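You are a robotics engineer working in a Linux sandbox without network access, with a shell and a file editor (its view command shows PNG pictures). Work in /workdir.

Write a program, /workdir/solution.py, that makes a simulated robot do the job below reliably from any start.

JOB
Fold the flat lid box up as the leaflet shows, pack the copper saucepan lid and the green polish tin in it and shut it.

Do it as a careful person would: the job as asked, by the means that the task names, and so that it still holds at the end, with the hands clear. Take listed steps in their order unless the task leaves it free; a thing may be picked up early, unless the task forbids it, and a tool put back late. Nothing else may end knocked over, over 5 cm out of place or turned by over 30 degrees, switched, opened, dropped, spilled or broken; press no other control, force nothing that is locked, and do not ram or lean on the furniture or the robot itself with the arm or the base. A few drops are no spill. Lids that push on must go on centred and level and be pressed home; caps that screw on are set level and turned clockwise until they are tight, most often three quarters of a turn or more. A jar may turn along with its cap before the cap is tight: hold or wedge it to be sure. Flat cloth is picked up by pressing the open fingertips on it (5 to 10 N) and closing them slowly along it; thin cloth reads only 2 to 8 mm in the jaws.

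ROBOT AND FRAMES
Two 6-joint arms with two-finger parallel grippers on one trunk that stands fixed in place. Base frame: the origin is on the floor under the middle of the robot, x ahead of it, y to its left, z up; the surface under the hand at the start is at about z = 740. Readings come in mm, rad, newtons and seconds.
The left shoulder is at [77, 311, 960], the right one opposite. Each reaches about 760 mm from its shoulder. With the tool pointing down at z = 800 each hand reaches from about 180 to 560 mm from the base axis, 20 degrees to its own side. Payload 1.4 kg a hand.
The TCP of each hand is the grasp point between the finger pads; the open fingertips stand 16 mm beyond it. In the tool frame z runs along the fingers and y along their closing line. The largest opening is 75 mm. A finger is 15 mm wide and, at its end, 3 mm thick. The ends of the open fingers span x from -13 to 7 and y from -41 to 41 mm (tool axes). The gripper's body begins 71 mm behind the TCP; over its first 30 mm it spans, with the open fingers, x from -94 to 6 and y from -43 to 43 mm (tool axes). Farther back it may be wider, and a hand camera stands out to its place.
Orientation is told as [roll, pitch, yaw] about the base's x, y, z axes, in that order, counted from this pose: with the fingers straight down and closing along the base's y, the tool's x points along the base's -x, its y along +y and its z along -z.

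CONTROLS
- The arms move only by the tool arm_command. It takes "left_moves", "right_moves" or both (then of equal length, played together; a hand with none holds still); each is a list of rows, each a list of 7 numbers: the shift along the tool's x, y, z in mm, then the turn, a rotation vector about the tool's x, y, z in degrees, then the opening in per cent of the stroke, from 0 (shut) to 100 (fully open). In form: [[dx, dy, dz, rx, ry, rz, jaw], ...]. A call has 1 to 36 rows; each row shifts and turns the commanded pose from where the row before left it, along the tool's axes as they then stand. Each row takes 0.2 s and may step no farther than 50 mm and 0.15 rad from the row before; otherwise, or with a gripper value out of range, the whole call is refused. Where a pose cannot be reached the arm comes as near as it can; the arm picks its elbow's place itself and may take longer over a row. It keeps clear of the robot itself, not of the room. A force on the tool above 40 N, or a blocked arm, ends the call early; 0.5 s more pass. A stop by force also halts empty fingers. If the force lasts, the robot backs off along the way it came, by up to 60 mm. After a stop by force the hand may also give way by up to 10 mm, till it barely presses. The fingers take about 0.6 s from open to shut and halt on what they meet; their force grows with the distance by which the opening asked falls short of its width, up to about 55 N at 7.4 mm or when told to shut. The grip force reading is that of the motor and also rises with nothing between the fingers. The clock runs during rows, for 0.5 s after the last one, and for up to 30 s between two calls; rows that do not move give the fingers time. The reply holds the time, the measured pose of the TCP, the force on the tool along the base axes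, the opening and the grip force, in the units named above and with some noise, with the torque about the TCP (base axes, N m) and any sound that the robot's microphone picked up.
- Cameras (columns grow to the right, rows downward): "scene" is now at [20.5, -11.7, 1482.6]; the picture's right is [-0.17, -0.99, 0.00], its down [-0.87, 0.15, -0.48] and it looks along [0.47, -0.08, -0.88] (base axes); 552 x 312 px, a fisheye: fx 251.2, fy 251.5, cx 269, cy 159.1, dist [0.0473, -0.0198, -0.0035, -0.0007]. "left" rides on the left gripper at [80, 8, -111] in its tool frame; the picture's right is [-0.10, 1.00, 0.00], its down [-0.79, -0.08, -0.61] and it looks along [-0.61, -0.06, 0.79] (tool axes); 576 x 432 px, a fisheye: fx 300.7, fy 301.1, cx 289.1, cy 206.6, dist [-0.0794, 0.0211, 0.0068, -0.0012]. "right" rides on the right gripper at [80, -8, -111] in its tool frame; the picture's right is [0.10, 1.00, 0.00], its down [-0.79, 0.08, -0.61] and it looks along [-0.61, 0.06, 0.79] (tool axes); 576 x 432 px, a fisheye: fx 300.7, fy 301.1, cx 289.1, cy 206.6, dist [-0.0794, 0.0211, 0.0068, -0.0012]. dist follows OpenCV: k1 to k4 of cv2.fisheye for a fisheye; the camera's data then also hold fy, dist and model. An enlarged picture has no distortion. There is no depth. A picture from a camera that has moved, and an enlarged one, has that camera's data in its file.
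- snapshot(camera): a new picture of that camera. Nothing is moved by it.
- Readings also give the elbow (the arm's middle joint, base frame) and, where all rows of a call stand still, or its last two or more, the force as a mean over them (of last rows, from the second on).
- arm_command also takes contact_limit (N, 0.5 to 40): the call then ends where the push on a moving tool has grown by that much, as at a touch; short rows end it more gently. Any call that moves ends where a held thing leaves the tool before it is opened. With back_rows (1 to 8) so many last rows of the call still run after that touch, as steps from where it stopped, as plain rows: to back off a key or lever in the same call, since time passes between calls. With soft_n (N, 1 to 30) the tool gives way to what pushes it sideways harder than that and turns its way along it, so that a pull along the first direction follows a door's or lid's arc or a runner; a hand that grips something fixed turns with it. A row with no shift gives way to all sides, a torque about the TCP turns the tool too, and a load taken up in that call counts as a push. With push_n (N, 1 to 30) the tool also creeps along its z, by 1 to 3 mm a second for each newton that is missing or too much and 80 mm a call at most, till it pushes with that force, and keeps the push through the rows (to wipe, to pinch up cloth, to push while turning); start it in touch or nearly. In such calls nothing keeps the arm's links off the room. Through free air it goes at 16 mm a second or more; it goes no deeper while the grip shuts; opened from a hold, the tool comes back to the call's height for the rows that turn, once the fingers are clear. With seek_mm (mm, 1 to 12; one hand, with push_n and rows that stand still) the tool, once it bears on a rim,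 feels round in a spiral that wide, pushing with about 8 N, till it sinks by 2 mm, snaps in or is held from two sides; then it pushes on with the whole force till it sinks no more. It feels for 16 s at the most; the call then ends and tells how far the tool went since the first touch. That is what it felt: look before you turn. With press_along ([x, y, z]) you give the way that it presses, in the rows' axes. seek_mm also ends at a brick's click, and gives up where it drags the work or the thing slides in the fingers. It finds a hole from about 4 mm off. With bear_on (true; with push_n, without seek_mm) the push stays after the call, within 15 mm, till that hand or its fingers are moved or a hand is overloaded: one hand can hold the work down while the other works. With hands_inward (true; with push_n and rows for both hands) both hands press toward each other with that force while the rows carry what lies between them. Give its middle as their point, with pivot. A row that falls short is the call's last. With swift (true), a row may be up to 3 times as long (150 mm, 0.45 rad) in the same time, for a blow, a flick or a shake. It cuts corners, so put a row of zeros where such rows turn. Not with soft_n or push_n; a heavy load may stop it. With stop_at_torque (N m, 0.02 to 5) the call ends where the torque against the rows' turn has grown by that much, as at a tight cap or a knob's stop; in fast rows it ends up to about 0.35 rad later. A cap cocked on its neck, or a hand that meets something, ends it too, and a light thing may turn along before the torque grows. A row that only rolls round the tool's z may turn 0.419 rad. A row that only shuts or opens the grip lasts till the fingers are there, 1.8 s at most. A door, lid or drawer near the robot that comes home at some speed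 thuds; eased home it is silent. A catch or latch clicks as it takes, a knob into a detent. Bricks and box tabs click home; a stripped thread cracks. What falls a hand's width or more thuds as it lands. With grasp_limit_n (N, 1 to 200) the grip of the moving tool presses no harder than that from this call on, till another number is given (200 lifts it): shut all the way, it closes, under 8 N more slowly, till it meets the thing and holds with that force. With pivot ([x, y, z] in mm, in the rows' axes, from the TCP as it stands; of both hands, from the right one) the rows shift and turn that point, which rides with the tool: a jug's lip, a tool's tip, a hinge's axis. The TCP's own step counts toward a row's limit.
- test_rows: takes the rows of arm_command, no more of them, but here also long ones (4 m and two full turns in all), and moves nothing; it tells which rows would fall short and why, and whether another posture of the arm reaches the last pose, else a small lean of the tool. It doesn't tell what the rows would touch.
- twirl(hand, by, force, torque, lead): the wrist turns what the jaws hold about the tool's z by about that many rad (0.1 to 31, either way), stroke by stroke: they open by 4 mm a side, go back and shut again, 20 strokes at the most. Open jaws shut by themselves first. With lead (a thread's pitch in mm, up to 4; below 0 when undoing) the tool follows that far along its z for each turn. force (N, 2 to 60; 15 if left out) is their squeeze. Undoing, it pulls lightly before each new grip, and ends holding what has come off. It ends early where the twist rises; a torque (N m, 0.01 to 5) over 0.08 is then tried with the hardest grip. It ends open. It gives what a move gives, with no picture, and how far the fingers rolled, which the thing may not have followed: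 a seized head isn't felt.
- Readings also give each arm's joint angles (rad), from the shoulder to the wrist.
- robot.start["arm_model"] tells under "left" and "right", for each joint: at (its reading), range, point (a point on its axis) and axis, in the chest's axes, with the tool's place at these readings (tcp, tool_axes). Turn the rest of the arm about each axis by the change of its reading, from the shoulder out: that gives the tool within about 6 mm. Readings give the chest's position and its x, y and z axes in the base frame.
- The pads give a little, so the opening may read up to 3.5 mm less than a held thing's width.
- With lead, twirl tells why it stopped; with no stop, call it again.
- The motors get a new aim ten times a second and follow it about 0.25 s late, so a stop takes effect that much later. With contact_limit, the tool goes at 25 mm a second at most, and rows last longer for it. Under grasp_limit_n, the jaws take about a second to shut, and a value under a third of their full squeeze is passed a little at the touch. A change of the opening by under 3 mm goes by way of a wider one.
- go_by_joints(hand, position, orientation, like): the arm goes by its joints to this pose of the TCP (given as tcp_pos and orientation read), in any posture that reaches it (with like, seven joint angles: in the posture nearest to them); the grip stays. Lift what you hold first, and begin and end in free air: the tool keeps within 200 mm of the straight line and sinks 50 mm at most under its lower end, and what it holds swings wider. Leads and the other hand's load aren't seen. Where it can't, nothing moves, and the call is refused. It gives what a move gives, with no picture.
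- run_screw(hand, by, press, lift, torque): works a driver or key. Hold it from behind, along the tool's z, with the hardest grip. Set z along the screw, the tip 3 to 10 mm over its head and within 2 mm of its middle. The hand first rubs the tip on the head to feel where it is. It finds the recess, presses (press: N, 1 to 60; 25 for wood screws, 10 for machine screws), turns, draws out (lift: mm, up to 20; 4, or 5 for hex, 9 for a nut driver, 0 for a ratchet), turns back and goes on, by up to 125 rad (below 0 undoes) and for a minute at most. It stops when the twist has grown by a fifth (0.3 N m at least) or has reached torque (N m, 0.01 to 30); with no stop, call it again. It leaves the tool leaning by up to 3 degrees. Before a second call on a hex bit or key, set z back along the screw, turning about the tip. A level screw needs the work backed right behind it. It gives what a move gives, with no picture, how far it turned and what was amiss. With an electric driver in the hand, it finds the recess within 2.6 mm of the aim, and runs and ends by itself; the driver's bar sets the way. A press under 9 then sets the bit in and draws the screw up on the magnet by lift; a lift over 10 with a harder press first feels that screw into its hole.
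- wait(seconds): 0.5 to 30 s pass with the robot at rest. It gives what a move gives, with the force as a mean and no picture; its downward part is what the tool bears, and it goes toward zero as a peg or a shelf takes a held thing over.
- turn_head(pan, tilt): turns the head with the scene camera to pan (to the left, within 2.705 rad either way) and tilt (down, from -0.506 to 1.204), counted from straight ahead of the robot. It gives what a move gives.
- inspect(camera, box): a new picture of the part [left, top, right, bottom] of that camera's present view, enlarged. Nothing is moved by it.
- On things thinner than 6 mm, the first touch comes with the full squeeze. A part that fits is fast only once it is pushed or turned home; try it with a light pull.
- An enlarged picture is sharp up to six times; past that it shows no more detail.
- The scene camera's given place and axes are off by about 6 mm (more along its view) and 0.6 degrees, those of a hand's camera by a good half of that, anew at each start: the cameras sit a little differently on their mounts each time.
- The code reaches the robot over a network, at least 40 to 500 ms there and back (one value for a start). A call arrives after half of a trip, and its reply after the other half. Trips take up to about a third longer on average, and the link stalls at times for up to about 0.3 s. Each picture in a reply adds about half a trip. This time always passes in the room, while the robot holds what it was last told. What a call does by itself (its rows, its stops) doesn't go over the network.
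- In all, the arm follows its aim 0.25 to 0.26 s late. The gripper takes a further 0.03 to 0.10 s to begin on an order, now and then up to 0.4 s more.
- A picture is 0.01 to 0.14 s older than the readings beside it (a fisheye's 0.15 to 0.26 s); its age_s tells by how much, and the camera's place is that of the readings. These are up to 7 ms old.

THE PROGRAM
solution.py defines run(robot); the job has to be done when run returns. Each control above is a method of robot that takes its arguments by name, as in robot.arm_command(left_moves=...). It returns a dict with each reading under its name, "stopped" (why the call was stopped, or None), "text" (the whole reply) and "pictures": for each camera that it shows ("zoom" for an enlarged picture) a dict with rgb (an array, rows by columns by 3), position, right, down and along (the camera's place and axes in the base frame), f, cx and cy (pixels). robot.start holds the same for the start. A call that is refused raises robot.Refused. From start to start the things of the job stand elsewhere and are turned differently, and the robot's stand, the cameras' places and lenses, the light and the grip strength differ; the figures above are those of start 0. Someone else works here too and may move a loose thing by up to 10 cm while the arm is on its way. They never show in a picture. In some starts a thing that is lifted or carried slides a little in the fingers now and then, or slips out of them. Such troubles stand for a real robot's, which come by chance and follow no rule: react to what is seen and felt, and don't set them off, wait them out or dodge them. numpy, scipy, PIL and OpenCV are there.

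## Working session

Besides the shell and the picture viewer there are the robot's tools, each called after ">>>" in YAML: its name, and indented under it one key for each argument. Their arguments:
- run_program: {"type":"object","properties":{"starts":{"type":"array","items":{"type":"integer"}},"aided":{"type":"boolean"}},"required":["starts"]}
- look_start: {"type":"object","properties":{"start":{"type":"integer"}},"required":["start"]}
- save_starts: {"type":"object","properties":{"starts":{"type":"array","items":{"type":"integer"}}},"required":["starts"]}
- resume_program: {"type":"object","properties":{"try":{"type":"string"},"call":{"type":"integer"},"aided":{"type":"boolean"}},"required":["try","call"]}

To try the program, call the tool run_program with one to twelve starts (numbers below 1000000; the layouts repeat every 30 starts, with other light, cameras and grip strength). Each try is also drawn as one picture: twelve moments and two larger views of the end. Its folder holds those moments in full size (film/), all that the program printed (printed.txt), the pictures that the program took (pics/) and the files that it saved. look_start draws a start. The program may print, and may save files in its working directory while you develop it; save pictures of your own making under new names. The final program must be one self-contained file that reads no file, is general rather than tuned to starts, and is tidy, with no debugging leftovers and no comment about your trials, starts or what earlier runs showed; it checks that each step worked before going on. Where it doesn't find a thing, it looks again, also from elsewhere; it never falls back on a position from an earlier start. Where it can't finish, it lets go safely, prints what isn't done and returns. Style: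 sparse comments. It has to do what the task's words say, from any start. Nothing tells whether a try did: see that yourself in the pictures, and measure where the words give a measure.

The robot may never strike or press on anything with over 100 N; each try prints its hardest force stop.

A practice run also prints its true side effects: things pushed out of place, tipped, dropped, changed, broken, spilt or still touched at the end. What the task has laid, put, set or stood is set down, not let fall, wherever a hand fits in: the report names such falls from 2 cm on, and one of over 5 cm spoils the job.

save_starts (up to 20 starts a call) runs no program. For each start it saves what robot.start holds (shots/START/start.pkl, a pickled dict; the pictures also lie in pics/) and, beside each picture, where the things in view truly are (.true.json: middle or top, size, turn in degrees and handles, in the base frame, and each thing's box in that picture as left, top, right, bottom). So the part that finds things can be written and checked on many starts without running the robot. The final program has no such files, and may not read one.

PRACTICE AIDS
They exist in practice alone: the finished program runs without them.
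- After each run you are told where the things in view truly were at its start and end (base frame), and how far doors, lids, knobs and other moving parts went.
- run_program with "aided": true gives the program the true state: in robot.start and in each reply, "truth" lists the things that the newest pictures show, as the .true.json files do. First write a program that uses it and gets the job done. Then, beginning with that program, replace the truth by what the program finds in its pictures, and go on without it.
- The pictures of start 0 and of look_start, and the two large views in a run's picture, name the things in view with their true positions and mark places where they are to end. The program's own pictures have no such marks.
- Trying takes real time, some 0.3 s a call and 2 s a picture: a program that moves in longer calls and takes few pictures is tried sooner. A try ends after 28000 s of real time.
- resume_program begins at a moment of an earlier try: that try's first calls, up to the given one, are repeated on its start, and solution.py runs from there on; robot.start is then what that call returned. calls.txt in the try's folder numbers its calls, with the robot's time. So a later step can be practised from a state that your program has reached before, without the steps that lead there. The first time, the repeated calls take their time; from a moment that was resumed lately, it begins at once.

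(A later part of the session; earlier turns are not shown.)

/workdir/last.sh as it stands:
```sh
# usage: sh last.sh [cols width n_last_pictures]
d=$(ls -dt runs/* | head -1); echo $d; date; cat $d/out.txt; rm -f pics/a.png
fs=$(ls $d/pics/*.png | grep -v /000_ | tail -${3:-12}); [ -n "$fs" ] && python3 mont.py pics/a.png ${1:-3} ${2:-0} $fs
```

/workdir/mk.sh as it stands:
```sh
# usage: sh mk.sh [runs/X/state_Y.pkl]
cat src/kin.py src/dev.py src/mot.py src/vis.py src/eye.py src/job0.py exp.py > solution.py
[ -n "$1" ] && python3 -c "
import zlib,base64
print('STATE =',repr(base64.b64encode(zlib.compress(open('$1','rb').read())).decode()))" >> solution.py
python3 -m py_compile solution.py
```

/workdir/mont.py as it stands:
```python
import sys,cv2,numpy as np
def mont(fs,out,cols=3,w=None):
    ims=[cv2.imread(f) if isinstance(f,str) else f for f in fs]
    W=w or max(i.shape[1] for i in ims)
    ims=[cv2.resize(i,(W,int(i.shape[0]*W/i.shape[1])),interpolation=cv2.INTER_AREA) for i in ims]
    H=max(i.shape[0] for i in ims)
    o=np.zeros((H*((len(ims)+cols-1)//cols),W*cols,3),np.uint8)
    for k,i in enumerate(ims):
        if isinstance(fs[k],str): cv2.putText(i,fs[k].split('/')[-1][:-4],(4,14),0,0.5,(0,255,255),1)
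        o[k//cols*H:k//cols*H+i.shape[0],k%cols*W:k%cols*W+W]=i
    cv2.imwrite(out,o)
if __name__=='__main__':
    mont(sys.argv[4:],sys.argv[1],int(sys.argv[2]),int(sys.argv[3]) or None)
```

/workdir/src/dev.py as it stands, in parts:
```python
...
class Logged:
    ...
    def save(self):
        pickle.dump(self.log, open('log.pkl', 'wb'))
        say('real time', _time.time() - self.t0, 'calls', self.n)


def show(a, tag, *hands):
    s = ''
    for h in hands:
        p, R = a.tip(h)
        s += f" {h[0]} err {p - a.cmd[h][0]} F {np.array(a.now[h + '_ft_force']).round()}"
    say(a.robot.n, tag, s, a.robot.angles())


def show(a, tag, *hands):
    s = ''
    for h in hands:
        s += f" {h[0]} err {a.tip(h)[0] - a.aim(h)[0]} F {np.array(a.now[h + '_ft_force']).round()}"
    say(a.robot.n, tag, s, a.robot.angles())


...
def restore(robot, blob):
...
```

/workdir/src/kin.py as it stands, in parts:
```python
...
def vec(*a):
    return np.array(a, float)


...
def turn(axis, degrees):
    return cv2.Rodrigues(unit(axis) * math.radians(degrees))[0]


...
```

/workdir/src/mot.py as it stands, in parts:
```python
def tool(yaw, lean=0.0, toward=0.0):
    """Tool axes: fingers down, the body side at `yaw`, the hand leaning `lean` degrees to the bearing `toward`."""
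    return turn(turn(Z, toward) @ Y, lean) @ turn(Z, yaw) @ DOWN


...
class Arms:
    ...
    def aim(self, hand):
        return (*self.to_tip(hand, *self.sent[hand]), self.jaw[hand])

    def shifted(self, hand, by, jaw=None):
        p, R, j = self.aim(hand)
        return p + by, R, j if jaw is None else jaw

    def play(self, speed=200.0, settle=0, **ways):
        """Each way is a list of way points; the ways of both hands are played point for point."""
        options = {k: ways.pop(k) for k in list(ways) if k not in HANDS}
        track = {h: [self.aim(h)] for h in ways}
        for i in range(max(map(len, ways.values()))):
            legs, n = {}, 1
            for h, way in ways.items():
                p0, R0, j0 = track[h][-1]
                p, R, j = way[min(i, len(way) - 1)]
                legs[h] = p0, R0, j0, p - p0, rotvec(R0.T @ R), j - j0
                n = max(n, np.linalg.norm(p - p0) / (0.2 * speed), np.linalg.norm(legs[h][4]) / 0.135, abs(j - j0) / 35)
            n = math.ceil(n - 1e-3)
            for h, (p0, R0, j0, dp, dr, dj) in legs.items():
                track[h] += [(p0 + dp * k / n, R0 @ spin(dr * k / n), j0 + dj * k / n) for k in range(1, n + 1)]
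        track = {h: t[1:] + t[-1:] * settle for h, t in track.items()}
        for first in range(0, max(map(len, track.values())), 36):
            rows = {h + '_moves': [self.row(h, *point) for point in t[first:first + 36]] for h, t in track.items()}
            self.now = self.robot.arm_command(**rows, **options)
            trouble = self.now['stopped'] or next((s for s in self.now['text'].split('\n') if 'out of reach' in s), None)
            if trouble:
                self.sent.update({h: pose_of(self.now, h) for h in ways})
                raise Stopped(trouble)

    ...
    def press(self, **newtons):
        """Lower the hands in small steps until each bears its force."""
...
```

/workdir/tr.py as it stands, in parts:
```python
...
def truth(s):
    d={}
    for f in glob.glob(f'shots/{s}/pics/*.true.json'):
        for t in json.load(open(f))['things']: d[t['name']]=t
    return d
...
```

>>> run_program:
  starts: [21,22,1]
  aided: true

```text
start 21: the program crashed; ended at 46 s after 33 calls; force stops 0; side effects: none; picture: runs/012_start21/film.png
truly, at the start (base frame, mm): flat lid box middle [379.0, -1.0, 741.0], turned -12.0 degrees; copper saucepan lid middle [353.0, 476.0, 755.0], turned -112.0 degrees; flat lid box inside top [380.0, 1.0, 743.0], turned -12.0 degrees; green polish tin middle [512.0, -229.0, 749.0], turned -179.0 degrees; flat lid box inner wall middle [344.0, -173.0, 741.0], turned to -0.0 degrees (shut 90.0, open 0.0); flat lid box wall top middle [350.0, -143.0, 741.0], turned to -0.0 degrees (shut 90.0, open 0.0); flat lid box left lid wing middle [309.0, 245.0, 741.0], turned to 0.0 degrees (shut 90.0, open 0.0); flat lid box lid flap middle [445.0, 320.0, 741.0], turned to 0.0 degrees (shut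 90.0, open 0.0); flat lid box front wall middle [357.0, -113.0, 741.0], turned to -0.0 degrees (shut 90.0, open 0.0); flat lid box left front ear middle [230.0, -85.0, 741.0], turned to -0.0 degrees (shut 90.0, open 0.0); flat lid box right front ear middle [483.0, -137.0, 741.0], turned to -0.0 degrees (shut 90.0, open 0.0); flat lid box lid middle [424.0, 218.0, 741.0], turned to 0.0 degrees (shut 90.0, open 0.0); flat lid box left back ear middle [276.0, 135.0, 741.0], turned to 0.0 degrees (shut 90.0, open 0.0)
truly, at the end (base frame, mm): flat lid box middle [379.0, -1.0, 741.0], turned -12.0 degrees; copper saucepan lid middle [353.0, 476.0, 755.0], turned -112.0 degrees; flat lid box inside top [380.0, 1.0, 743.0], turned -12.0 degrees; green polish tin middle [512.0, -229.0, 749.0], turned -179.0 degrees; flat lid box right side middle [506.0, -27.0, 741.0], turned to 0.0 degrees (shut 90.0, open 0.0); flat lid box right front ear middle [483.0, -137.0, 741.0], turned to -0.0 degrees (shut 90.0, open 0.0); flat lid box right back ear middle [529.0, 83.0, 741.0], turned to 0.0 degrees (shut 90.0, open 0.0); flat lid box front wall middle [357.0, -113.0, 741.0], turned to -0.0 degrees (shut 90.0, open 0.0); flat lid box wall top middle [350.0, -143.0, 741.0], turned to -0.0 degrees (shut 90.0, open 0.0); flat lid box back wall middle [402.0, 111.0, 741.0], turned to -0.0 degrees (shut 90.0, open 0.0); flat lid box inner wall middle [344.0, -173.0, 741.0], turned to -0.0 degrees (shut 90.0, open 0.0); flat lid box left side middle [253.0, 25.0, 741.0], turned to 0.0 degrees (shut 90.0, open 0.0); flat lid box right lid wing middle [541.0, 197.0, 741.0], turned to 0.0 degrees (shut 90.0, open 0.0); flat lid box left front ear middle [230.0, -85.0, 741.0], turned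 to -0.0 degrees (shut 90.0, open 0.0); leaflet middle [722.0, 115.0, 873.0], turned -84.0 degrees; flat lid box lid middle [424.0, 218.0, 741.0], turned to 0.0 degrees (shut 90.0, open 0.0)
truly, parts that move: flat lid box inner wall turns from 90 (shut) to 0 (open) degrees: -0 at the start, -0 to -0 on the way, -0 at the end; flat lid box wall top turns from 90 (shut) to 0 (open) degrees: -0 at the start, -0 to -0 on the way, -0 at the end; flat lid box left lid wing turns from 90 (shut) to 0 (open) degrees: 0 at the start, 0 to 0 on the way, 0 at the end; flat lid box lid flap turns from 90 (shut) to 0 (open) degrees: 0 at the start, 0 to 0 on the way, 0 at the end; flat lid box front wall turns from 90 (shut) to 0 (open) degrees: -0 at the start, -0 to -0 on the way, -0 at the end; flat lid box left front ear turns from 90 (shut) to 0 (open) degrees: -0 at the start, -0 to -0 on the way, -0 at the end; flat lid box right front ear turns from 90 (shut) to 0 (open) degrees: -0 at the start, -0 to -0 on the way, -0 at the end; flat lid box lid turns from 90 (shut) to 0 (open) degrees: 0 at the start, 0 to 0 on the way, 0 at the end
Traceback (most recent call last):
  File "solution.py", line 609, in run
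    a.play(right=[pose(-2.5, 75, 80), pose(-2.5, 75, 5)])
    ~~~~~~^^^^^^^^^^^^^^^^^^^^^^^^^^^^^^^^^^^^^^^^^^^^^^^
  File "solution.py", line 277, in play
    raise Stopped(trouble)
<run_path>.Stopped: right hand out of reach, approached as far as the arm can: row 13 (row 13: joint 4 at its end (1 is at the shoulder); short by 7.0 mm and 0.017 rad)

start 22: the program crashed; ended at 45 s after 33 calls; force stops 0; side effects: none; picture: runs/012_start22/film.png
truly, at the start (base frame, mm): flat lid box middle [360.0, 1.0, 741.0], turned 5.0 degrees; copper saucepan lid middle [578.0, 376.0, 755.0], turned 148.0 degrees; flat lid box inside top [360.0, 2.0, 743.0], turned 5.0 degrees; green polish tin middle [387.0, -323.0, 749.0], turned -176.0 degrees; flat lid box wall top middle [372.0, -144.0, 741.0], turned to -0.0 degrees (shut 90.0, open 0.0); flat lid box inner wall middle [375.0, -174.0, 741.0], turned to -0.0 degrees (shut 90.0, open 0.0); flat lid box front wall middle [370.0, -113.0, 741.0], turned to -0.0 degrees (shut 90.0, open 0.0); flat lid box left front ear middle [241.0, -122.0, 741.0], turned to -0.0 degrees (shut 90.0, open 0.0); flat lid box back wall middle [351.0, 115.0, 741.0], turned to -0.0 degrees (shut 90.0, open 0.0); flat lid box lid middle [342.0, 223.0, 741.0], turned to 0.0 degrees (shut 90.0, open 0.0); flat lid box right front ear middle [498.0, -101.0, 741.0], turned to -0.0 degrees (shut 90.0, open 0.0); flat lid box left back ear middle [222.0, 102.0, 741.0], turned to 0.0 degrees (shut 90.0, open 0.0); flat lid box left lid wing middle [224.0, 217.0, 741.0], turned to 0.0 degrees (shut 90.0, open 0.0); flat lid box left side middle [231.0, -10.0, 741.0], turned to -0.0 degrees (shut 90.0, open 0.0); flat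 lid box right back ear middle [480.0, 123.0, 741.0], turned to 0.0 degrees (shut 90.0, open 0.0); flat lid box right lid wing middle [460.0, 236.0, 741.0], turned to 0.0 degrees (shut 90.0, open 0.0)
truly, at the end (base frame, mm): flat lid box middle [360.0, 1.0, 741.0], turned 5.0 degrees; copper saucepan lid middle [578.0, 376.0, 755.0], turned 148.0 degrees; flat lid box inside top [360.0, 2.0, 743.0], turned 5.0 degrees; green polish tin middle [387.0, -323.0, 749.0], turned -176.0 degrees; flat lid box right side middle [489.0, 11.0, 741.0], turned to 0.0 degrees (shut 90.0, open 0.0); flat lid box right front ear middle [498.0, -101.0, 741.0], turned to -0.0 degrees (shut 90.0, open 0.0); flat lid box front wall middle [370.0, -113.0, 741.0], turned to -0.0 degrees (shut 90.0, open 0.0); flat lid box right back ear middle [480.0, 123.0, 741.0], turned to 0.0 degrees (shut 90.0, open 0.0); flat lid box wall top middle [372.0, -144.0, 741.0], turned to -0.0 degrees (shut 90.0, open 0.0); flat lid box inner wall middle [375.0, -174.0, 741.0], turned to -0.0 degrees (shut 90.0, open 0.0); flat lid box back wall middle [351.0, 115.0, 741.0], turned to -0.0 degrees (shut 90.0, open 0.0); flat lid box lid flap middle [333.0, 327.0, 741.0], turned to 0.0 degrees (shut 90.0, open 0.0); flat lid box left side middle [231.0, -10.0, 741.0], turned to -0.0 degrees (shut 90.0, open 0.0); flat lid box left front ear middle [241.0, -122.0, 741.0], turned to -0.0 degrees (shut 90.0, open 0.0); flat lid box right lid wing middle [460.0, 236.0, 741.0], turned to 0.0 degrees (shut 90.0, open 0.0); flat lid box lid middle [342.0, 223.0, 741.0], turned to 0.0 degrees (shut 90.0, open 0.0)
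truly, parts that move: flat lid box wall top turns from 90 (shut) to 0 (open) degrees: -0 at the start, -0 to -0 on the way, -0 at the end; flat lid box inner wall turns from 90 (shut) to 0 (open) degrees: -0 at the start, -0 to -0 on the way, -0 at the end; flat lid box front wall turns from 90 (shut) to 0 (open) degrees: -0 at the start, -0 to -0 on the way, -0 at the end; flat lid box left front ear turns from 90 (shut) to 0 (open) degrees: -0 at the start, -0 to -0 on the way, -0 at the end; flat lid box back wall turns from 90 (shut) to 0 (open) degrees: -0 at the start, -0 to -0 on the way, -0 at the end; flat lid box lid turns from 90 (shut) to 0 (open) degrees: 0 at the start, 0 to 0 on the way, 0 at the end; flat lid box right front ear turns from 90 (shut) to 0 (open) degrees: -0 at the start, -0 to -0 on the way, -0 at the end; flat lid box left back ear turns from 90 (shut) to 0 (open) degrees: 0 at the start, 0 to 0 on the way, 0 at the end
Traceback (most recent call last):
  File "solution.py", line 609, in run
    a.play(right=[pose(-2.5, 75, 80), pose(-2.5, 75, 5)])
    ~~~~~~^^^^^^^^^^^^^^^^^^^^^^^^^^^^^^^^^^^^^^^^^^^^^^^
  File "solution.py", line 277, in play
    raise Stopped(trouble)
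<run_path>.Stopped: right hand out of reach, approached as far as the arm can: row 15 (row 15: joint 4 at its end (1 is at the shoulder); short by 18.0 mm and 0.07 rad)

start 1: the program ran to its end; ended at 144 s after 59 calls; force stops 0; side effects: none; picture: runs/012_start1/film.png
truly, at the start (base frame, mm): flat lid box middle [333.0, -13.0, 741.0], turned -8.0 degrees; copper saucepan lid middle [421.0, 488.0, 755.0], turned -132.0 degrees; flat lid box inside top [333.0, -11.0, 743.0], turned -8.0 degrees; green polish tin middle [524.0, -278.0, 749.0], turned 120.0 degrees; flat lid box front wall middle [317.0, -126.0, 741.0], turned to -0.0 degrees (shut 90.0, open 0.0); flat lid box wall top middle [313.0, -157.0, 741.0], turned to -0.0 degrees (shut 90.0, open 0.0); flat lid box inner wall middle [309.0, -187.0, 741.0], turned to -0.0 degrees (shut 90.0, open 0.0); flat lid box left front ear middle [190.0, -107.0, 741.0], turned to -0.0 degrees (shut 90.0, open 0.0); flat lid box right front ear middle [445.0, -142.0, 741.0], turned to -0.0 degrees (shut 90.0, open 0.0); flat lid box left side middle [205.0, 5.0, 741.0], turned to 0.0 degrees (shut 90.0, open 0.0); flat lid box right side middle [461.0, -31.0, 741.0], turned to 0.0 degrees (shut 90.0, open 0.0); flat lid box back wall middle [349.0, 100.0, 741.0], turned to -0.0 degrees (shut 90.0, open 0.0); flat lid box left back ear middle [221.0, 116.0, 741.0], turned to 0.0 degrees (shut 90.0, open 0.0); flat lid box right back ear middle [476.0, 81.0, 741.0], turned to 0.0 degrees (shut 90.0, open 0.0); flat lid box lid flap middle [378.0, 312.0, 741.0], turned to 0.0 degrees (shut 90.0, open 0.0); flat lid box lid middle [364.0, 208.0, 741.0], turned to 0.0 degrees (shut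 90.0, open 0.0)
truly, at the end (base frame, mm): flat lid box middle [344.0, -15.0, 741.0], turned -7.0 degrees; copper saucepan lid middle [421.0, 488.0, 755.0], turned -132.0 degrees; flat lid box inside top [344.0, -13.0, 743.0], turned -7.0 degrees; green polish tin middle [524.0, -278.0, 749.0], turned 120.0 degrees; flat lid box right side middle [472.0, -31.0, 743.0], turned to 4.0 degrees (shut 90.0, open 0.0); flat lid box right front ear middle [457.0, -143.0, 743.0], turned to 0.0 degrees (shut 90.0, open 0.0); flat lid box right back ear middle [486.0, 81.0, 743.0], turned to 0.0 degrees (shut 90.0, open 0.0); flat lid box front wall middle [329.0, -128.0, 742.0], turned to 0.0 degrees (shut 90.0, open 0.0); flat lid box back wall middle [358.0, 99.0, 741.0], turned to 0.0 degrees (shut 90.0, open 0.0); flat lid box wall top middle [325.0, -159.0, 742.0], turned to -0.0 degrees (shut 90.0, open 0.0); flat lid box inner wall middle [321.0, -189.0, 742.0], turned to -0.0 degrees (shut 90.0, open 0.0); leaflet middle [689.0, 19.0, 873.0], turned -81.0 degrees; flat lid box right lid wing middle [490.0, 195.0, 742.0], turned to 0.0 degrees (shut 90.0, open 0.0); flat lid box left side middle [215.0, 2.0, 742.0], turned to 0.1 degrees (shut 90.0, open 0.0); flat lid box lid flap middle [385.0, 310.0, 742.0], turned to -0.0 degrees (shut 90.0, open 0.0); flat lid box lid middle [372.0, 207.0, 742.0], turned to -0.0 degrees (shut 90.0, open 0.0)
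truly, parts that move: flat lid box front wall turns from 90 (shut) to 0 (open) degrees: -0 at the start, -0 to 0.1 on the way, 0 at the end; flat lid box wall top turns from 90 (shut) to 0 (open) degrees: -0 at the start, -0 to -0 on the way, -0 at the end; flat lid box inner wall turns from 90 (shut) to 0 (open) degrees: -0 at the start, -0 to -0 on the way, -0 at the end; flat lid box left front ear turns from 90 (shut) to 0 (open) degrees: -0 at the start, -0 to 0.2 on the way, 0.2 at the end; flat lid box right front ear turns from 90 (shut) to 0 (open) degrees: -0 at the start, -0 to -0 on the way, 0 at the end; flat lid box left side turns from 90 (shut) to 0 (open) degrees: 0 at the start, 0 to 0.1 on the way, 0.1 at the end; flat lid box right side turns from 90 (shut) to 0 (open) degrees: 0 at the start, 0 to 18.4 on the way, 4 at the end; flat lid box back wall turns from 90 (shut) to 0 (open) degrees: -0 at the start, -0 to 0.1 on the way, 0 at the end
```

```bash
cd /workdir && for d in $(ls -dt runs/* | head -3); do echo $d; tail -n +4 $d/out.txt; done
```

```text
runs/012_start1
== MARK cal call 32 time 51.1 [333.0, -13.0, 741.0] y-8.0 t0 
39 ('limit 9 down -13.3', 74.9, 0.0)  r err [ 0.3 -1.6 12.8] F [-3. -1. 18.] [333.0, -13.0, 741.0] y-8.0 t0 
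40 ('grip', 63.7, 9.5)  r err [ 1.  -0.2 12.8] F [ 1. -0. 18.] [335.0, -13.0, 741.0] y-8.0 t0 
41 (10, 63.0, 6.3)  r err [ 0.7 -1.1 12.9] F [ 2.  3. 21.] [335.0, -13.0, 741.0] y-8.0 t0 S+=15
42 (25, 45.2, 0.0)  r err [-0.2 -1.4  9.4] F [-8. -1. 19.] [341.0, -15.0, 741.0] y-7.0 t0 S+=3
43 (45, 41.9, 0.1)  r err [ 2.8 -1.   8.1] F [-4. -4.  9.] [345.0, -15.0, 741.0] y-7.0 t0 S+=3
44 ('open', 74.2, 0.1)  r err [ 9.7 -1.8 17.2] F [-0.  3.  8.] [345.0, -15.0, 741.0] y-7.0 t0 S+=3
45 ('back', 74.6, 0.1)  r err [11.9  0.2 14.2] F [ 0. -1. 18.] [345.0, -15.0, 741.0] y-7.0 t0 S+=3
46 ('grip', 63.0, 8.3)  r err [10.7  0.2 13.7] F [ 1. -2. 19.] [345.0, -15.0, 741.0] y-7.0 t0 S+=3
47 (10, 52.1, 0.1)  r err [ 8.5 -0.3 13. ] F [ 2.  2. 17.] [344.0, -15.0, 741.0] y-7.0 t0 S+=4
48 (25, 41.2, 0.1)  r err [ 6.2 -0.7 10.1] F [-1.  1. 12.] [346.0, -15.0, 741.0] y-7.0 t0 S+=4
49 (45, 41.2, 0.0)  r err [5.8 0.2 8.2] F [-0. -1.  7.] [346.0, -15.0, 741.0] y-7.0 t0 S+=4
50 ('open', 74.2, 0.2)  r err [12.7 -1.3 17.7] F [0. 0. 6.] [346.0, -15.0, 741.0] y-7.0 t0 S+=4
51 ('back', 74.2, 0.0)  r err [15.8 -0.2 14.6] F [ 1. -2. 20.] [346.0, -15.0, 741.0] y-7.0 t0 S+=4
52 ('grip', 59.7, 8.6)  r err [13.   0.2 14.2] F [ 5.  1. 19.] [346.0, -15.0, 741.0] y-7.0 t0 S+=4
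53 (10, 59.1, 5.3)  r err [12.1  0.3 13.9] F [ 3.  1. 19.] [346.0, -15.0, 741.0] y-7.0 t0 S+=18
54 (25, 42.6, 0.0)  r err [ 9.6 -0.8 10.9] F [ 1.  4. 10.] [346.0, -15.0, 741.0] y-7.0 t0 S+=4
55 (45, 41.9, 0.1)  r err [7.  1.2 8.9] F [2. 2. 3.] [346.0, -15.0, 741.0] y-7.0 t0 S+=4
56 ('open', 73.9, 0.0)  r err [13.  -0.5 17.3] F [ 0. -0.  7.] [345.0, -15.0, 741.0] y-7.0 t0 S+=4
57 ('back', 74.2, 0.1)  r err [16.1  0.5 14.9] F [ 2. -2. 20.] [345.0, -15.0, 741.0] y-7.0 t0 S+=4
58 ('free', 74.6, 0.1)  r err [ 2.3 -0.3 -2. ] F [ 9.  5. -1.] [344.0, -15.0, 741.0] y-7.0 t0 S+=4
59 ('later', 74.6, 0.1)  r err [ 2.3 -0.3 -2. ] F [ 9.  5. -1.] [344.0, -15.0, 741.0] y-7.0 t0 S+=4
real time 233.2172408103943 calls 59
runs/012_start21
== MARK cal call 32 time 42.5 [379.0, -1.0, 741.0] y-12.0 t0 
real time 88.90702438354492 calls 33
runs/012_start22
== MARK cal call 32 time 41.3 [360.0, 1.0, 741.0] y5.0 t0 
real time 85.79253602027893 calls 33
```

```bash
cd /workdir && python3 - <<'E'
s=open('src/mot.py').read()
s=s.replace("np.linalg.norm(legs[h][4]) / 0.135,","np.linalg.norm(legs[h][4]) / (0.4 if options.get('swift') else 0.135),")
open('src/mot.py','w').write(s)
E
cat > exp.py <<'E'


def run(robot):
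    robot = Logged(robot)
    try:
        job = restore(robot, STATE)
        a, W = job.arms, job.at
        def pose(roll, gap, dz, inset, V=-10):
            S = turn(Y, -roll); R = S @ tool(90, 5, -90)
            p = vec(101.5 - inset, V, 3) + S @ vec(gap / 2, 0, 0)
            return W(p[0], p[1], p[2] + dz, R, gap / 0.75)
        def rep(tag):
            show(a, (tag, a.now['right_opening'], a.now['right_gripper_force']), 'right')
        for stroke in range(3):
            c = robot.truth['flat lid box']; job.place = vec(*c['centre'][:2], c['yaw'])
            th = robot.truth['flat lid box right side']['now']
            e = 55.5 * math.cos(math.radians(th)); i0 = 71 - e
            a.play(right=[pose(-2.5, 75, 70, i0), pose(-2.5, 75, 0, i0)])
            a.press(right=15); dz = a.aim('right')[0][2] - pose(-2.5, 75, 0, i0)[0][2]
            rep(f'down {dz:.1f}')
            a.play(right=[pose(-2.5, 69, dz, i0 - 2)] + [pose(-2.5 + 12 * k, 69 - 3.5 * k, dz, i0 - 2 - 3 * k) for k in (1, 2, 3, 4)], swift=True); rep('rolled')
            p, R, j = a.aim('right')
            a.play(right=[(p, R, 100), (p + 70 * Z, R, 100)], settle=1); rep('open')
        robot.wait(seconds=15); rep('later')
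    finally:
        robot.save()
E
sh mk.sh runs/012_start1/state_cal.pkl
```

```text
(no output)
```

>>> resume_program:
  try: "012_start1"
  call: 32
  aided: true

```text
start 1: the program crashed; ended at 62 s after 6 calls; force stops 1, the hardest at 40 N; side effects: lid box is still touched; picture: runs/013_start1/film.png
truly, at the start (base frame, mm): flat lid box middle [333.0, -13.0, 741.0], turned -8.0 degrees; copper saucepan lid middle [421.0, 488.0, 755.0], turned -132.0 degrees; flat lid box inside top [333.0, -11.0, 743.0], turned -8.0 degrees; green polish tin middle [524.0, -278.0, 749.0], turned 120.0 degrees; flat lid box front wall middle [317.0, -126.0, 741.0], turned to -0.0 degrees (shut 90.0, open 0.0); flat lid box wall top middle [313.0, -157.0, 741.0], turned to -0.0 degrees (shut 90.0, open 0.0); flat lid box inner wall middle [309.0, -187.0, 741.0], turned to -0.0 degrees (shut 90.0, open 0.0); flat lid box left front ear middle [190.0, -107.0, 741.0], turned to -0.0 degrees (shut 90.0, open 0.0); flat lid box right front ear middle [445.0, -142.0, 741.0], turned to -0.0 degrees (shut 90.0, open 0.0); flat lid box left side middle [205.0, 5.0, 741.0], turned to 0.0 degrees (shut 90.0, open 0.0); flat lid box right side middle [461.0, -31.0, 741.0], turned to 0.0 degrees (shut 90.0, open 0.0); flat lid box back wall middle [349.0, 100.0, 741.0], turned to -0.0 degrees (shut 90.0, open 0.0); flat lid box left back ear middle [221.0, 116.0, 741.0], turned to 0.0 degrees (shut 90.0, open 0.0); flat lid box right back ear middle [476.0, 81.0, 741.0], turned to 0.0 degrees (shut 90.0, open 0.0); flat lid box lid flap middle [378.0, 312.0, 741.0], turned to 0.0 degrees (shut 90.0, open 0.0); flat lid box lid middle [364.0, 208.0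, 741.0], turned to 0.0 degrees (shut 90.0, open 0.0)
truly, at the end (base frame, mm): flat lid box middle [337.0, -14.0, 741.0], turned -8.0 degrees; copper saucepan lid middle [421.0, 488.0, 755.0], turned -132.0 degrees; flat lid box inside top [338.0, -12.0, 743.0], turned -8.0 degrees; green polish tin middle [524.0, -278.0, 749.0], turned 120.0 degrees; flat lid box right side middle [465.0, -31.0, 742.0], turned to 0.9 degrees (shut 90.0, open 0.0); flat lid box right front ear middle [450.0, -142.0, 742.0], turned to 0.0 degrees (shut 90.0, open 0.0); flat lid box right back ear middle [480.0, 81.0, 742.0], turned to 0.0 degrees (shut 90.0, open 0.0); flat lid box front wall middle [322.0, -127.0, 742.0], turned to 0.0 degrees (shut 90.0, open 0.0); flat lid box back wall middle [353.0, 100.0, 741.0], turned to 0.0 degrees (shut 90.0, open 0.0); flat lid box wall top middle [318.0, -157.0, 742.0], turned to -0.0 degrees (shut 90.0, open 0.0); flat lid box inner wall middle [314.0, -188.0, 742.0], turned to -0.0 degrees (shut 90.0, open 0.0); flat lid box left side middle [209.0, 4.0, 742.0], turned to 0.0 degrees (shut 90.0, open 0.0); flat lid box right lid wing middle [485.0, 196.0, 742.0], turned to 0.0 degrees (shut 90.0, open 0.0); leaflet middle [689.0, 19.0, 873.0], turned -81.0 degrees; flat lid box left front ear middle [195.0, -108.0, 742.0], turned to 0.3 degrees (shut 90.0, open 0.0); flat lid box lid middle [367.0, 208.0, 741.0], turned to -0.0 degrees (shut 90.0, open 0.0)
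truly, parts that move: flat lid box front wall turns from 90 (shut) to 0 (open) degrees: -0 at the start, -0 to -0 on the way, 0 at the end; flat lid box wall top turns from 90 (shut) to 0 (open) degrees: -0 at the start, -0 to -0 on the way, -0 at the end; flat lid box inner wall turns from 90 (shut) to 0 (open) degrees: -0 at the start, -0 to -0 on the way, -0 at the end; flat lid box left front ear turns from 90 (shut) to 0 (open) degrees: -0 at the start, -0 to 0.3 on the way, 0.3 at the end; flat lid box right front ear turns from 90 (shut) to 0 (open) degrees: -0 at the start, -0 to -0 on the way, 0 at the end; flat lid box left side turns from 90 (shut) to 0 (open) degrees: 0 at the start, 0 to 0 on the way, 0 at the end; flat lid box right side turns from 90 (shut) to 0 (open) degrees: 0 at the start, 0 to 0.9 on the way, 0.9 at the end; flat lid box back wall turns from 90 (shut) to 0 (open) degrees: -0 at the start, -0 to -0 on the way, 0 at the end
Traceback (most recent call last):
  File "solution.py", line 611, in run
    a.play(right=[pose(-2.5, 69, dz, i0 - 2)] + [pose(-2.5 + 12 * k, 69 - 3.5 * k, dz, i0 - 2 - 3 * k) for k in (1, 2, 3, 4)], swift=True); rep('rolled')
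    ~~~~~~^^^^^^^^^^^^^^^^^^^^^^^^^^^^^^^^^^^^^^^^^^^^^^^^^^^^^^^^^^^^^^^^^^^^^^^^^^^^^^^^^^^^^^^^^^^^^^^^^^^^^^^^^^^^^^^^^^^^^^^^^^^^^^^^
  File "solution.py", line 277, in play
    raise Stopped(trouble)
<run_path>.Stopped: stopped in row 5 (right hand): the force on the tool passed its limit at 40 N (the readings are from after the stop); the commanded pose is now the measured one
```

```bash
cd /workdir && sh last.sh
```

```text
runs/013_start1
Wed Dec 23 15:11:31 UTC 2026
37 ('down -10.8', 74.9, 0.0)  r err [ 0.4 -0.6 10.8] F [ 2.  1. 17.] [333.0, -13.0, 741.0] y-8.0 t0 
   ! 38 stops so far: 1, the hardest at 40 N | stopped in row 5 (right hand): the force on the tool passed its limit at 40 N (the readings are from after the stop); the commanded pose is now the measured one
real time 14.006948709487915 calls 38
```

```bash
cd /workdir && cat > exp.py <<'E'


def run(robot):
    robot = Logged(robot)
    try:
        job = restore(robot, STATE)
        a, W = job.arms, job.at
        def pose(roll, gap, dz, inset, V=-10):
            S = turn(Y, -roll); R = S @ tool(90, 5, -90)
            p = vec(101.5 - inset, V, 3) + S @ vec(gap / 2, 0, 0)
            return W(p[0], p[1], p[2] + dz, R, gap / 0.75)
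        def rep(tag):
            show(a, (tag, a.now['right_opening'], a.now['right_gripper_force']), 'right')
        for stroke in range(3):
            c = robot.truth['flat lid box']; job.place = vec(*c['centre'][:2], c['yaw'])
            th = robot.truth['flat lid box right side']['now']
            e = 55.5 * math.cos(math.radians(th)); i0 = 71 - e
            a.play(right=[pose(-2.5, 75, 70, i0), pose(-2.5, 75, 0, i0)])
            a.press(right=13); dz = a.aim('right')[0][2] - pose(-2.5, 75, 0, i0)[0][2]
            rep(f'down {dz:.1f}')
            a.play(right=[a.shifted('right', 0, 70)], grasp_limit_n=10); rep('grip')
            g = a.now['right_opening']; a.jaw['right'] = (g - 1) / 0.75
            step = (1.5, 3.1, 1.5)[stroke]
            a.play(right=[pose(-2.5 + 7.5 * k, g - 1 - step * k, dz, i0 - (75 - g) / 2 - step * k) for k in range(1, 7)], grasp_limit_n=200); rep('rolled')
            p, R, j = a.aim('right')
            a.play(right=[(p, R, 100), (p + 70 * Z, R, 100)], settle=1); rep('open')
        robot.wait(seconds=15); rep('later')
    finally:
        robot.save()
E
sh mk.sh runs/012_start1/state_cal.pkl
```

```text
(no output)
```

>>> resume_program:
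  try: "012_start1"
  call: 32
  aided: true

```text
start 1: the program ran to its end; ended at 120 s after 27 calls; force stops 0; side effects: none; picture: runs/014_start1/film.png
truly, at the start (base frame, mm): flat lid box middle [333.0, -13.0, 741.0], turned -8.0 degrees; copper saucepan lid middle [421.0, 488.0, 755.0], turned -132.0 degrees; flat lid box inside top [333.0, -11.0, 743.0], turned -8.0 degrees; green polish tin middle [524.0, -278.0, 749.0], turned 120.0 degrees; flat lid box front wall middle [317.0, -126.0, 741.0], turned to -0.0 degrees (shut 90.0, open 0.0); flat lid box wall top middle [313.0, -157.0, 741.0], turned to -0.0 degrees (shut 90.0, open 0.0); flat lid box inner wall middle [309.0, -187.0, 741.0], turned to -0.0 degrees (shut 90.0, open 0.0); flat lid box left front ear middle [190.0, -107.0, 741.0], turned to -0.0 degrees (shut 90.0, open 0.0); flat lid box right front ear middle [445.0, -142.0, 741.0], turned to -0.0 degrees (shut 90.0, open 0.0); flat lid box left side middle [205.0, 5.0, 741.0], turned to 0.0 degrees (shut 90.0, open 0.0); flat lid box right side middle [461.0, -31.0, 741.0], turned to 0.0 degrees (shut 90.0, open 0.0); flat lid box back wall middle [349.0, 100.0, 741.0], turned to -0.0 degrees (shut 90.0, open 0.0); flat lid box left back ear middle [221.0, 116.0, 741.0], turned to 0.0 degrees (shut 90.0, open 0.0); flat lid box right back ear middle [476.0, 81.0, 741.0], turned to 0.0 degrees (shut 90.0, open 0.0); flat lid box lid flap middle [378.0, 312.0, 741.0], turned to 0.0 degrees (shut 90.0, open 0.0); flat lid box lid middle [364.0, 208.0, 741.0], turned to 0.0 degrees (shut 90.0, open 0.0)
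truly, at the end (base frame, mm): flat lid box middle [391.0, -18.0, 741.0], turned -5.0 degrees; copper saucepan lid middle [421.0, 488.0, 755.0], turned -132.0 degrees; flat lid box inside top [391.0, -16.0, 743.0], turned -5.0 degrees; green polish tin middle [524.0, -278.0, 749.0], turned 120.0 degrees; flat lid box right side middle [520.0, -29.0, 743.0], turned to 2.2 degrees (shut 90.0, open 0.0); flat lid box right front ear middle [510.0, -141.0, 743.0], turned to 0.3 degrees (shut 90.0, open 0.0); flat lid box right back ear middle [529.0, 83.0, 743.0], turned to 0.3 degrees (shut 90.0, open 0.0); flat lid box front wall middle [381.0, -132.0, 742.0], turned to 0.0 degrees (shut 90.0, open 0.0); flat lid box back wall middle [401.0, 96.0, 741.0], turned to 0.0 degrees (shut 90.0, open 0.0); flat lid box wall top middle [378.0, -163.0, 742.0], turned to 0.0 degrees (shut 90.0, open 0.0); flat lid box inner wall middle [376.0, -193.0, 742.0], turned to -0.0 degrees (shut 90.0, open 0.0); leaflet middle [689.0, 19.0, 873.0], turned -81.0 degrees; flat lid box left side middle [262.0, -7.0, 742.0], turned to 0.1 degrees (shut 90.0, open 0.0); flat lid box left front ear middle [253.0, -119.0, 742.0], turned to 0.2 degrees (shut 90.0, open 0.0); flat lid box right lid wing middle [529.0, 198.0, 742.0], turned to 0.1 degrees (shut 90.0, open 0.0); flat lid box left back ear middle [272.0, 105.0, 742.0], turned to 0.4 degrees (shut 90.0, open 0.0)
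truly, parts that move: flat lid box front wall turns from 90 (shut) to 0 (open) degrees: -0 at the start, -0 to 0.1 on the way, 0 at the end; flat lid box wall top turns from 90 (shut) to 0 (open) degrees: -0 at the start, -0 to -0 on the way, 0 at the end; flat lid box inner wall turns from 90 (shut) to 0 (open) degrees: -0 at the start, -0 to -0 on the way, -0 at the end; flat lid box left front ear turns from 90 (shut) to 0 (open) degrees: -0 at the start, -0 to 0.2 on the way, 0.2 at the end; flat lid box right front ear turns from 90 (shut) to 0 (open) degrees: -0 at the start, -0 to 0.3 on the way, 0.3 at the end; flat lid box left side turns from 90 (shut) to 0 (open) degrees: 0 at the start, 0 to 0.1 on the way, 0.1 at the end; flat lid box right side turns from 90 (shut) to 0 (open) degrees: 0 at the start, 0 to 2.2 on the way, 2.2 at the end; flat lid box back wall turns from 90 (shut) to 0 (open) degrees: -0 at the start, -0 to -0 on the way, 0 at the end
```

```bash
cd /workdir && sh last.sh
```

```text
runs/014_start1
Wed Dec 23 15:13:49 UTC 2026
37 ('down -9.9', 74.9, 0.1)  r err [ 1.  -1.1  9.9] F [ 1.  1. 14.] [333.0, -13.0, 741.0] y-8.0 t0 
38 ('grip', 67.3, 8.7)  r err [ 0.2 -0.5  9.9] F [ 1.  2. 15.] [334.0, -13.0, 741.0] y-8.0 t0 
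39 ('rolled', 56.8, 0.1)  r err [ 6.  -0.1 12.5] F [-4. -1. 13.] [350.0, -15.0, 741.0] y-7.0 t0 
40 ('open', 74.9, 0.1)  r err [-2.  -1.7  0. ] F [ 1. -0. -3.] [350.0, -15.0, 741.0] y-7.0 t0 
46 ('down -11.0', 74.6, 0.1)  r err [-0.1 -1.1 10.7] F [-6. -2. 15.] [350.0, -15.0, 741.0] y-7.0 t0 
47 ('grip', 69.0, 8.3)  r err [-0.3 -1.1 10.8] F [-4. -0. 14.] [351.0, -15.0, 741.0] y-7.0 t0 
48 ('rolled', 48.8, 0.1)  r err [ 7.3 -0.3 13.2] F [-4. -0. 13.] [372.0, -17.0, 741.0] y-6.0 t0 
49 ('open', 74.9, 0.0)  r err [-0.7 -1.8 -0.9] F [ 2.  3. -2.] [371.0, -17.0, 742.0] y-6.0 t0 
55 ('down -10.5', 74.6, 0.0)  r err [-0.3 -1.9 10. ] F [-7. -3. 13.] [371.0, -17.0, 741.0] y-6.0 t0 
56 ('grip', 71.0, 7.9)  r err [-0.2 -2.1 10.1] F [ 3.  3. 15.] [373.0, -17.0, 741.0] y-6.0 t0 
57 ('rolled', 60.4, 0.1)  r err [ 7.9 -0.6 13.4] F [-2.  2. 11.] [391.0, -18.0, 741.0] y-5.0 t0 S+=2
58 ('open', 74.6, 0.1)  r err [ 0.3  1.  -1.2] F [ 4.  3. -2.] [391.0, -18.0, 741.0] y-5.0 t0 S+=2
59 ('later', 74.6, 0.1)  r err [ 0.3  1.  -1.2] F [ 4.  3. -2.] [391.0, -18.0, 741.0] y-5.0 t0 S+=2
real time 86.98949694633484 calls 59
```

```bash
cd /workdir && cat > exp.py <<'E'


def run(robot):
    robot = Logged(robot)
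    try:
        job = restore(robot, STATE)
        a, W = job.arms, job.at
        def pose(roll, gap, dz, inset, V=-10, jaw=None):
            S = turn(Y, -roll); R = S @ tool(90, 3, -90)
            p = vec(101.5 - inset, V, 3) + S @ vec(gap / 2, 0, 0)
            return W(p[0], p[1], p[2] + dz, R, gap / 0.75 if jaw is None else jaw)
        def rep(tag):
            show(a, (tag, a.now['right_opening'], a.now['right_gripper_force']), 'right')
        for limit in (13, 17):
            c = robot.truth['flat lid box']; job.place = vec(*c['centre'][:2], c['yaw'])
            th = robot.truth['flat lid box right side']['now']
            e = 55.5 * math.cos(math.radians(th)); i0 = 68 - e
            a.play(right=[pose(-2.5, 75, 70, i0), pose(-2.5, 75, -5, i0)])
            a.press(right=22); dz = a.aim('right')[0][2] - pose(-2.5, 75, 0, i0)[0][2]
            rep(f'down {dz:.1f}')
            a.play(right=[a.shifted('right', 0, 30)], grasp_limit_n=limit, settle=2); rep('grip')
            g = a.now['right_opening']
            for roll in (5, 12, 20, 28, 36, 45):
                a.play(right=[pose(roll, g, dz, i0 - (75 - g) / 2, jaw=30)]); rep(roll)
                if a.now['right_opening'] < 45: break
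            p, R, j = a.aim('right')
            a.play(right=[(p, R, 100), (p + 70 * Z, R, 100)], settle=1); rep('open')
        robot.wait(seconds=10); rep('later')
    finally:
        robot.save()
E
sh mk.sh runs/012_start1/state_cal.pkl
```

```text
(no output)
```

>>> resume_program:
  try: "012_start1"
  call: 32
  aided: true

```text
start 1: the program crashed; ended at 56 s after 1 calls; force stops 1, the hardest at 40 N; side effects: none; picture: runs/015_start1/film.png
truly, at the start (base frame, mm): flat lid box middle [333.0, -13.0, 741.0], turned -8.0 degrees; copper saucepan lid middle [421.0, 488.0, 755.0], turned -132.0 degrees; flat lid box inside top [333.0, -11.0, 743.0], turned -8.0 degrees; green polish tin middle [524.0, -278.0, 749.0], turned 120.0 degrees; flat lid box front wall middle [317.0, -126.0, 741.0], turned to -0.0 degrees (shut 90.0, open 0.0); flat lid box wall top middle [313.0, -157.0, 741.0], turned to -0.0 degrees (shut 90.0, open 0.0); flat lid box inner wall middle [309.0, -187.0, 741.0], turned to -0.0 degrees (shut 90.0, open 0.0); flat lid box left front ear middle [190.0, -107.0, 741.0], turned to -0.0 degrees (shut 90.0, open 0.0); flat lid box right front ear middle [445.0, -142.0, 741.0], turned to -0.0 degrees (shut 90.0, open 0.0); flat lid box left side middle [205.0, 5.0, 741.0], turned to 0.0 degrees (shut 90.0, open 0.0); flat lid box right side middle [461.0, -31.0, 741.0], turned to 0.0 degrees (shut 90.0, open 0.0); flat lid box back wall middle [349.0, 100.0, 741.0], turned to -0.0 degrees (shut 90.0, open 0.0); flat lid box left back ear middle [221.0, 116.0, 741.0], turned to 0.0 degrees (shut 90.0, open 0.0); flat lid box right back ear middle [476.0, 81.0, 741.0], turned to 0.0 degrees (shut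 90.0, open 0.0); flat lid box lid flap middle [378.0, 312.0, 741.0], turned to 0.0 degrees (shut 90.0, open 0.0); flat lid box lid middle [364.0, 208.0, 741.0], turned to 0.0 degrees (shut 90.0, open 0.0)
truly, at the end (base frame, mm): flat lid box middle [333.0, -13.0, 741.0], turned -8.0 degrees; copper saucepan lid middle [421.0, 488.0, 755.0], turned -132.0 degrees; flat lid box inside top [333.0, -11.0, 743.0], turned -8.0 degrees; green polish tin middle [524.0, -278.0, 749.0], turned 120.0 degrees; flat lid box right side middle [461.0, -31.0, 741.0], turned to 0.0 degrees (shut 90.0, open 0.0); flat lid box right front ear middle [445.0, -142.0, 741.0], turned to -0.0 degrees (shut 90.0, open 0.0); flat lid box right back ear middle [476.0, 81.0, 741.0], turned to 0.0 degrees (shut 90.0, open 0.0); flat lid box front wall middle [317.0, -126.0, 741.0], turned to -0.0 degrees (shut 90.0, open 0.0); flat lid box back wall middle [349.0, 100.0, 741.0], turned to -0.0 degrees (shut 90.0, open 0.0); flat lid box wall top middle [313.0, -157.0, 741.0], turned to -0.0 degrees (shut 90.0, open 0.0); flat lid box inner wall middle [309.0, -187.0, 741.0], turned to -0.0 degrees (shut 90.0, open 0.0); leaflet middle [689.0, 19.0, 873.0], turned -81.0 degrees; flat lid box right lid wing middle [481.0, 195.0, 741.0], turned to 0.0 degrees (shut 90.0, open 0.0); flat lid box left side middle [205.0, 5.0, 741.0], turned to 0.0 degrees (shut 90.0, open 0.0); flat lid box lid middle [364.0, 208.0, 741.0], turned to 0.0 degrees (shut 90.0, open 0.0); flat lid box left front ear middle [190.0, -107.0, 741.0], turned to -0.0 degrees (shut 90.0, open 0.0)
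truly, parts that move: flat lid box front wall turns from 90 (shut) to 0 (open) degrees: -0 at the start, -0 to -0 on the way, -0 at the end; flat lid box wall top turns from 90 (shut) to 0 (open) degrees: -0 at the start, -0 to -0 on the way, -0 at the end; flat lid box inner wall turns from 90 (shut) to 0 (open) degrees: -0 at the start, -0 to -0 on the way, -0 at the end; flat lid box left front ear turns from 90 (shut) to 0 (open) degrees: -0 at the start, -0 to -0 on the way, -0 at the end; flat lid box right front ear turns from 90 (shut) to 0 (open) degrees: -0 at the start, -0 to -0 on the way, -0 at the end; flat lid box left side turns from 90 (shut) to 0 (open) degrees: 0 at the start, 0 to 0 on the way, 0 at the end; flat lid box right side turns from 90 (shut) to 0 (open) degrees: 0 at the start, 0 to 0 on the way, 0 at the end; flat lid box back wall turns from 90 (shut) to 0 (open) degrees: -0 at the start, -0 to -0 on the way, -0 at the end
Traceback (most recent call last):
  File "solution.py", line 608, in run
    a.play(right=[pose(-2.5, 75, 70, i0), pose(-2.5, 75, -5, i0)])
    ~~~~~~^^^^^^^^^^^^^^^^^^^^^^^^^^^^^^^^^^^^^^^^^^^^^^^^^^^^^^^^
  File "solution.py", line 277, in play
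    raise Stopped(trouble)
<run_path>.Stopped: stopped in row 16 (right hand): the force on the tool passed its limit at 40 N (the readings are from after the stop); the commanded pose is now the measured one
```

```bash
cd /workdir && sh last.sh
```

```text
runs/015_start1
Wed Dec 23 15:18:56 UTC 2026
   ! 33 stops so far: 1, the hardest at 40 N | stopped in row 16 (right hand): the force on the tool passed its limit at 40 N (the readings are from after the stop); the commanded pose is now the measured one
real time 3.4217941761016846 calls 33
```

```bash
cd /workdir && sed -i 's/a.play(right=\[pose(-2.5, 75, 70, i0), pose(-2.5, 75, -5, i0)\])/a.play(right=[pose(-2.5, 75, z, i0) for z in (70, 20, 10, 5, 1, -3, -7)])/' exp.py && sh mk.sh runs/012_start1/state_cal.pkl
```

```text
(no output)
```

>>> resume_program:
  try: "012_start1"
  call: 32
  aided: true

```text
start 1: the program crashed; ended at 76 s after 9 calls; force stops 1, the hardest at 40 N; side effects: lid box is still touched; picture: runs/016_start1/film.png
truly, at the start (base frame, mm): flat lid box middle [333.0, -13.0, 741.0], turned -8.0 degrees; copper saucepan lid middle [421.0, 488.0, 755.0], turned -132.0 degrees; flat lid box inside top [333.0, -11.0, 743.0], turned -8.0 degrees; green polish tin middle [524.0, -278.0, 749.0], turned 120.0 degrees; flat lid box front wall middle [317.0, -126.0, 741.0], turned to -0.0 degrees (shut 90.0, open 0.0); flat lid box wall top middle [313.0, -157.0, 741.0], turned to -0.0 degrees (shut 90.0, open 0.0); flat lid box inner wall middle [309.0, -187.0, 741.0], turned to -0.0 degrees (shut 90.0, open 0.0); flat lid box left front ear middle [190.0, -107.0, 741.0], turned to -0.0 degrees (shut 90.0, open 0.0); flat lid box right front ear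 middle [445.0, -142.0, 741.0], turned to -0.0 degrees (shut 90.0, open 0.0); flat lid box left side middle [205.0, 5.0, 741.0], turned to 0.0 degrees (shut 90.0, open 0.0); flat lid box right side middle [461.0, -31.0, 741.0], turned to 0.0 degrees (shut 90.0, open 0.0); flat lid box back wall middle [349.0, 100.0, 741.0], turned to -0.0 degrees (shut 90.0, open 0.0); flat lid box left back ear middle [221.0, 116.0, 741.0], turned to 0.0 degrees (shut 90.0, open 0.0); flat lid box right back ear middle [476.0, 81.0, 741.0], turned to 0.0 degrees (shut 90.0, open 0.0); flat lid box lid flap middle [378.0, 312.0, 741.0], turned to 0.0 degrees (shut 90.0, open 0.0); flat lid box lid middle [364.0, 208.0, 741.0], turned to 0.0 degrees (shut 90.0, open 0.0)
truly, at the end (base frame, mm): flat lid box middle [337.0, -15.0, 741.0], turned -8.0 degrees; copper saucepan lid middle [421.0, 488.0, 755.0], turned -132.0 degrees; flat lid box inside top [337.0, -13.0, 743.0], turned -8.0 degrees; green polish tin middle [524.0, -278.0, 749.0], turned 120.0 degrees; flat lid box right side middle [465.0, -32.0, 746.0], turned to 9.9 degrees (shut 90.0, open 0.0); flat lid box right front ear middle [450.0, -143.0, 746.0], turned to 0.0 degrees (shut 90.0, open 0.0); flat lid box right back ear middle [479.0, 80.0, 746.0], turned to 0.0 degrees (shut 90.0, open 0.0); flat lid box front wall middle [322.0, -128.0, 741.0], turned to 0.0 degrees (shut 90.0, open 0.0); flat lid box back wall middle [352.0, 99.0, 741.0], turned to 0.0 degrees (shut 90.0, open 0.0); flat lid box wall top middle [318.0, -159.0, 741.0], turned to -0.0 degrees (shut 90.0, open 0.0); flat lid box inner wall middle [314.0, -189.0, 741.0], turned to -0.0 degrees (shut 90.0, open 0.0); flat lid box right lid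 wing middle [484.0, 194.0, 742.0], turned to 0.0 degrees (shut 90.0, open 0.0); flat lid box left side middle [209.0, 2.0, 742.0], turned to 0.1 degrees (shut 90.0, open 0.0); leaflet middle [689.0, 19.0, 873.0], turned -81.0 degrees; flat lid box left front ear middle [194.0, -109.0, 742.0], turned to -0.0 degrees (shut 90.0, open 0.0); flat lid box lid middle [367.0, 207.0, 741.0], turned to -0.0 degrees (shut 90.0, open 0.0)
truly, parts that move: flat lid box front wall turns from 90 (shut) to 0 (open) degrees: -0 at the start, -0 to -0 on the way, 0 at the end; flat lid box wall top turns from 90 (shut) to 0 (open) degrees: -0 at the start, -0 to -0 on the way, -0 at the end; flat lid box inner wall turns from 90 (shut) to 0 (open) degrees: -0 at the start, -0 to -0 on the way, -0 at the end; flat lid box left front ear turns from 90 (shut) to 0 (open) degrees: -0 at the start, -0 to -0 on the way, -0 at the end; flat lid box right front ear turns from 90 (shut) to 0 (open) degrees: -0 at the start, -0 to -0 on the way, 0 at the end; flat lid box left side turns from 90 (shut) to 0 (open) degrees: 0 at the start, 0 to 0.1 on the way, 0.1 at the end; flat lid box right side turns from 90 (shut) to 0 (open) degrees: 0 at the start, 0 to 27.9 on the way, 9.9 at the end; flat lid box back wall turns from 90 (shut) to 0 (open) degrees: -0 at the start, -0 to 0.1 on the way, 0 at the end
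Traceback (most recent call last):
  File "solution.py", line 614, in run
    a.play(right=[pose(roll, g, dz, i0 - (75 - g) / 2, jaw=30)]); rep(roll)
    ~~~~~~^^^^^^^^^^^^^^^^^^^^^^^^^^^^^^^^^^^^^^^^^^^^^^^^^^^^^^
  File "solution.py", line 277, in play
    raise Stopped(trouble)
<run_path>.Stopped: stopped in row 2 (right hand): the force on the tool passed its limit at 40 N (the readings are from after the stop); the commanded pose is now the measured one
```

```bash
cd /workdir && sh last.sh
```

```text
runs/016_start1
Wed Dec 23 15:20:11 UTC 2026
36 ('down -15.8', 74.6, 0.0)  r err [-0.1 -2.  14.3] F [ 1.  3. 22.] [333.0, -13.0, 741.0] y-8.0 t0 
37 ('grip', 66.7, 11.3)  r err [-1.2 -2.  14.4] F [-1.  1. 21.] [335.0, -14.0, 741.0] y-8.0 t0 
38 (5, 66.3, 10.4)  r err [-2.  -1.6 14.1] F [ 2.  2. 24.] [335.0, -14.0, 741.0] y-8.0 t0 S+=8
39 (12, 65.7, 7.1)  r err [-2.4 -2.  14.3] F [ 0.  3. 26.] [335.0, -14.0, 741.0] y-8.0 t0 S+=18
40 (20, 64.4, 9.4)  r err [-2.8 -2.8 14.5] F [-4.  3. 27.] [335.0, -14.0, 741.0] y-8.0 t0 S+=28
   ! 41 stops so far: 1, the hardest at 40 N | stopped in row 2 (right hand): the force on the tool passed its limit at 40 N (the readings are from after the stop); the commanded pose is now the measured one
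real time 30.67412567138672 calls 41
```

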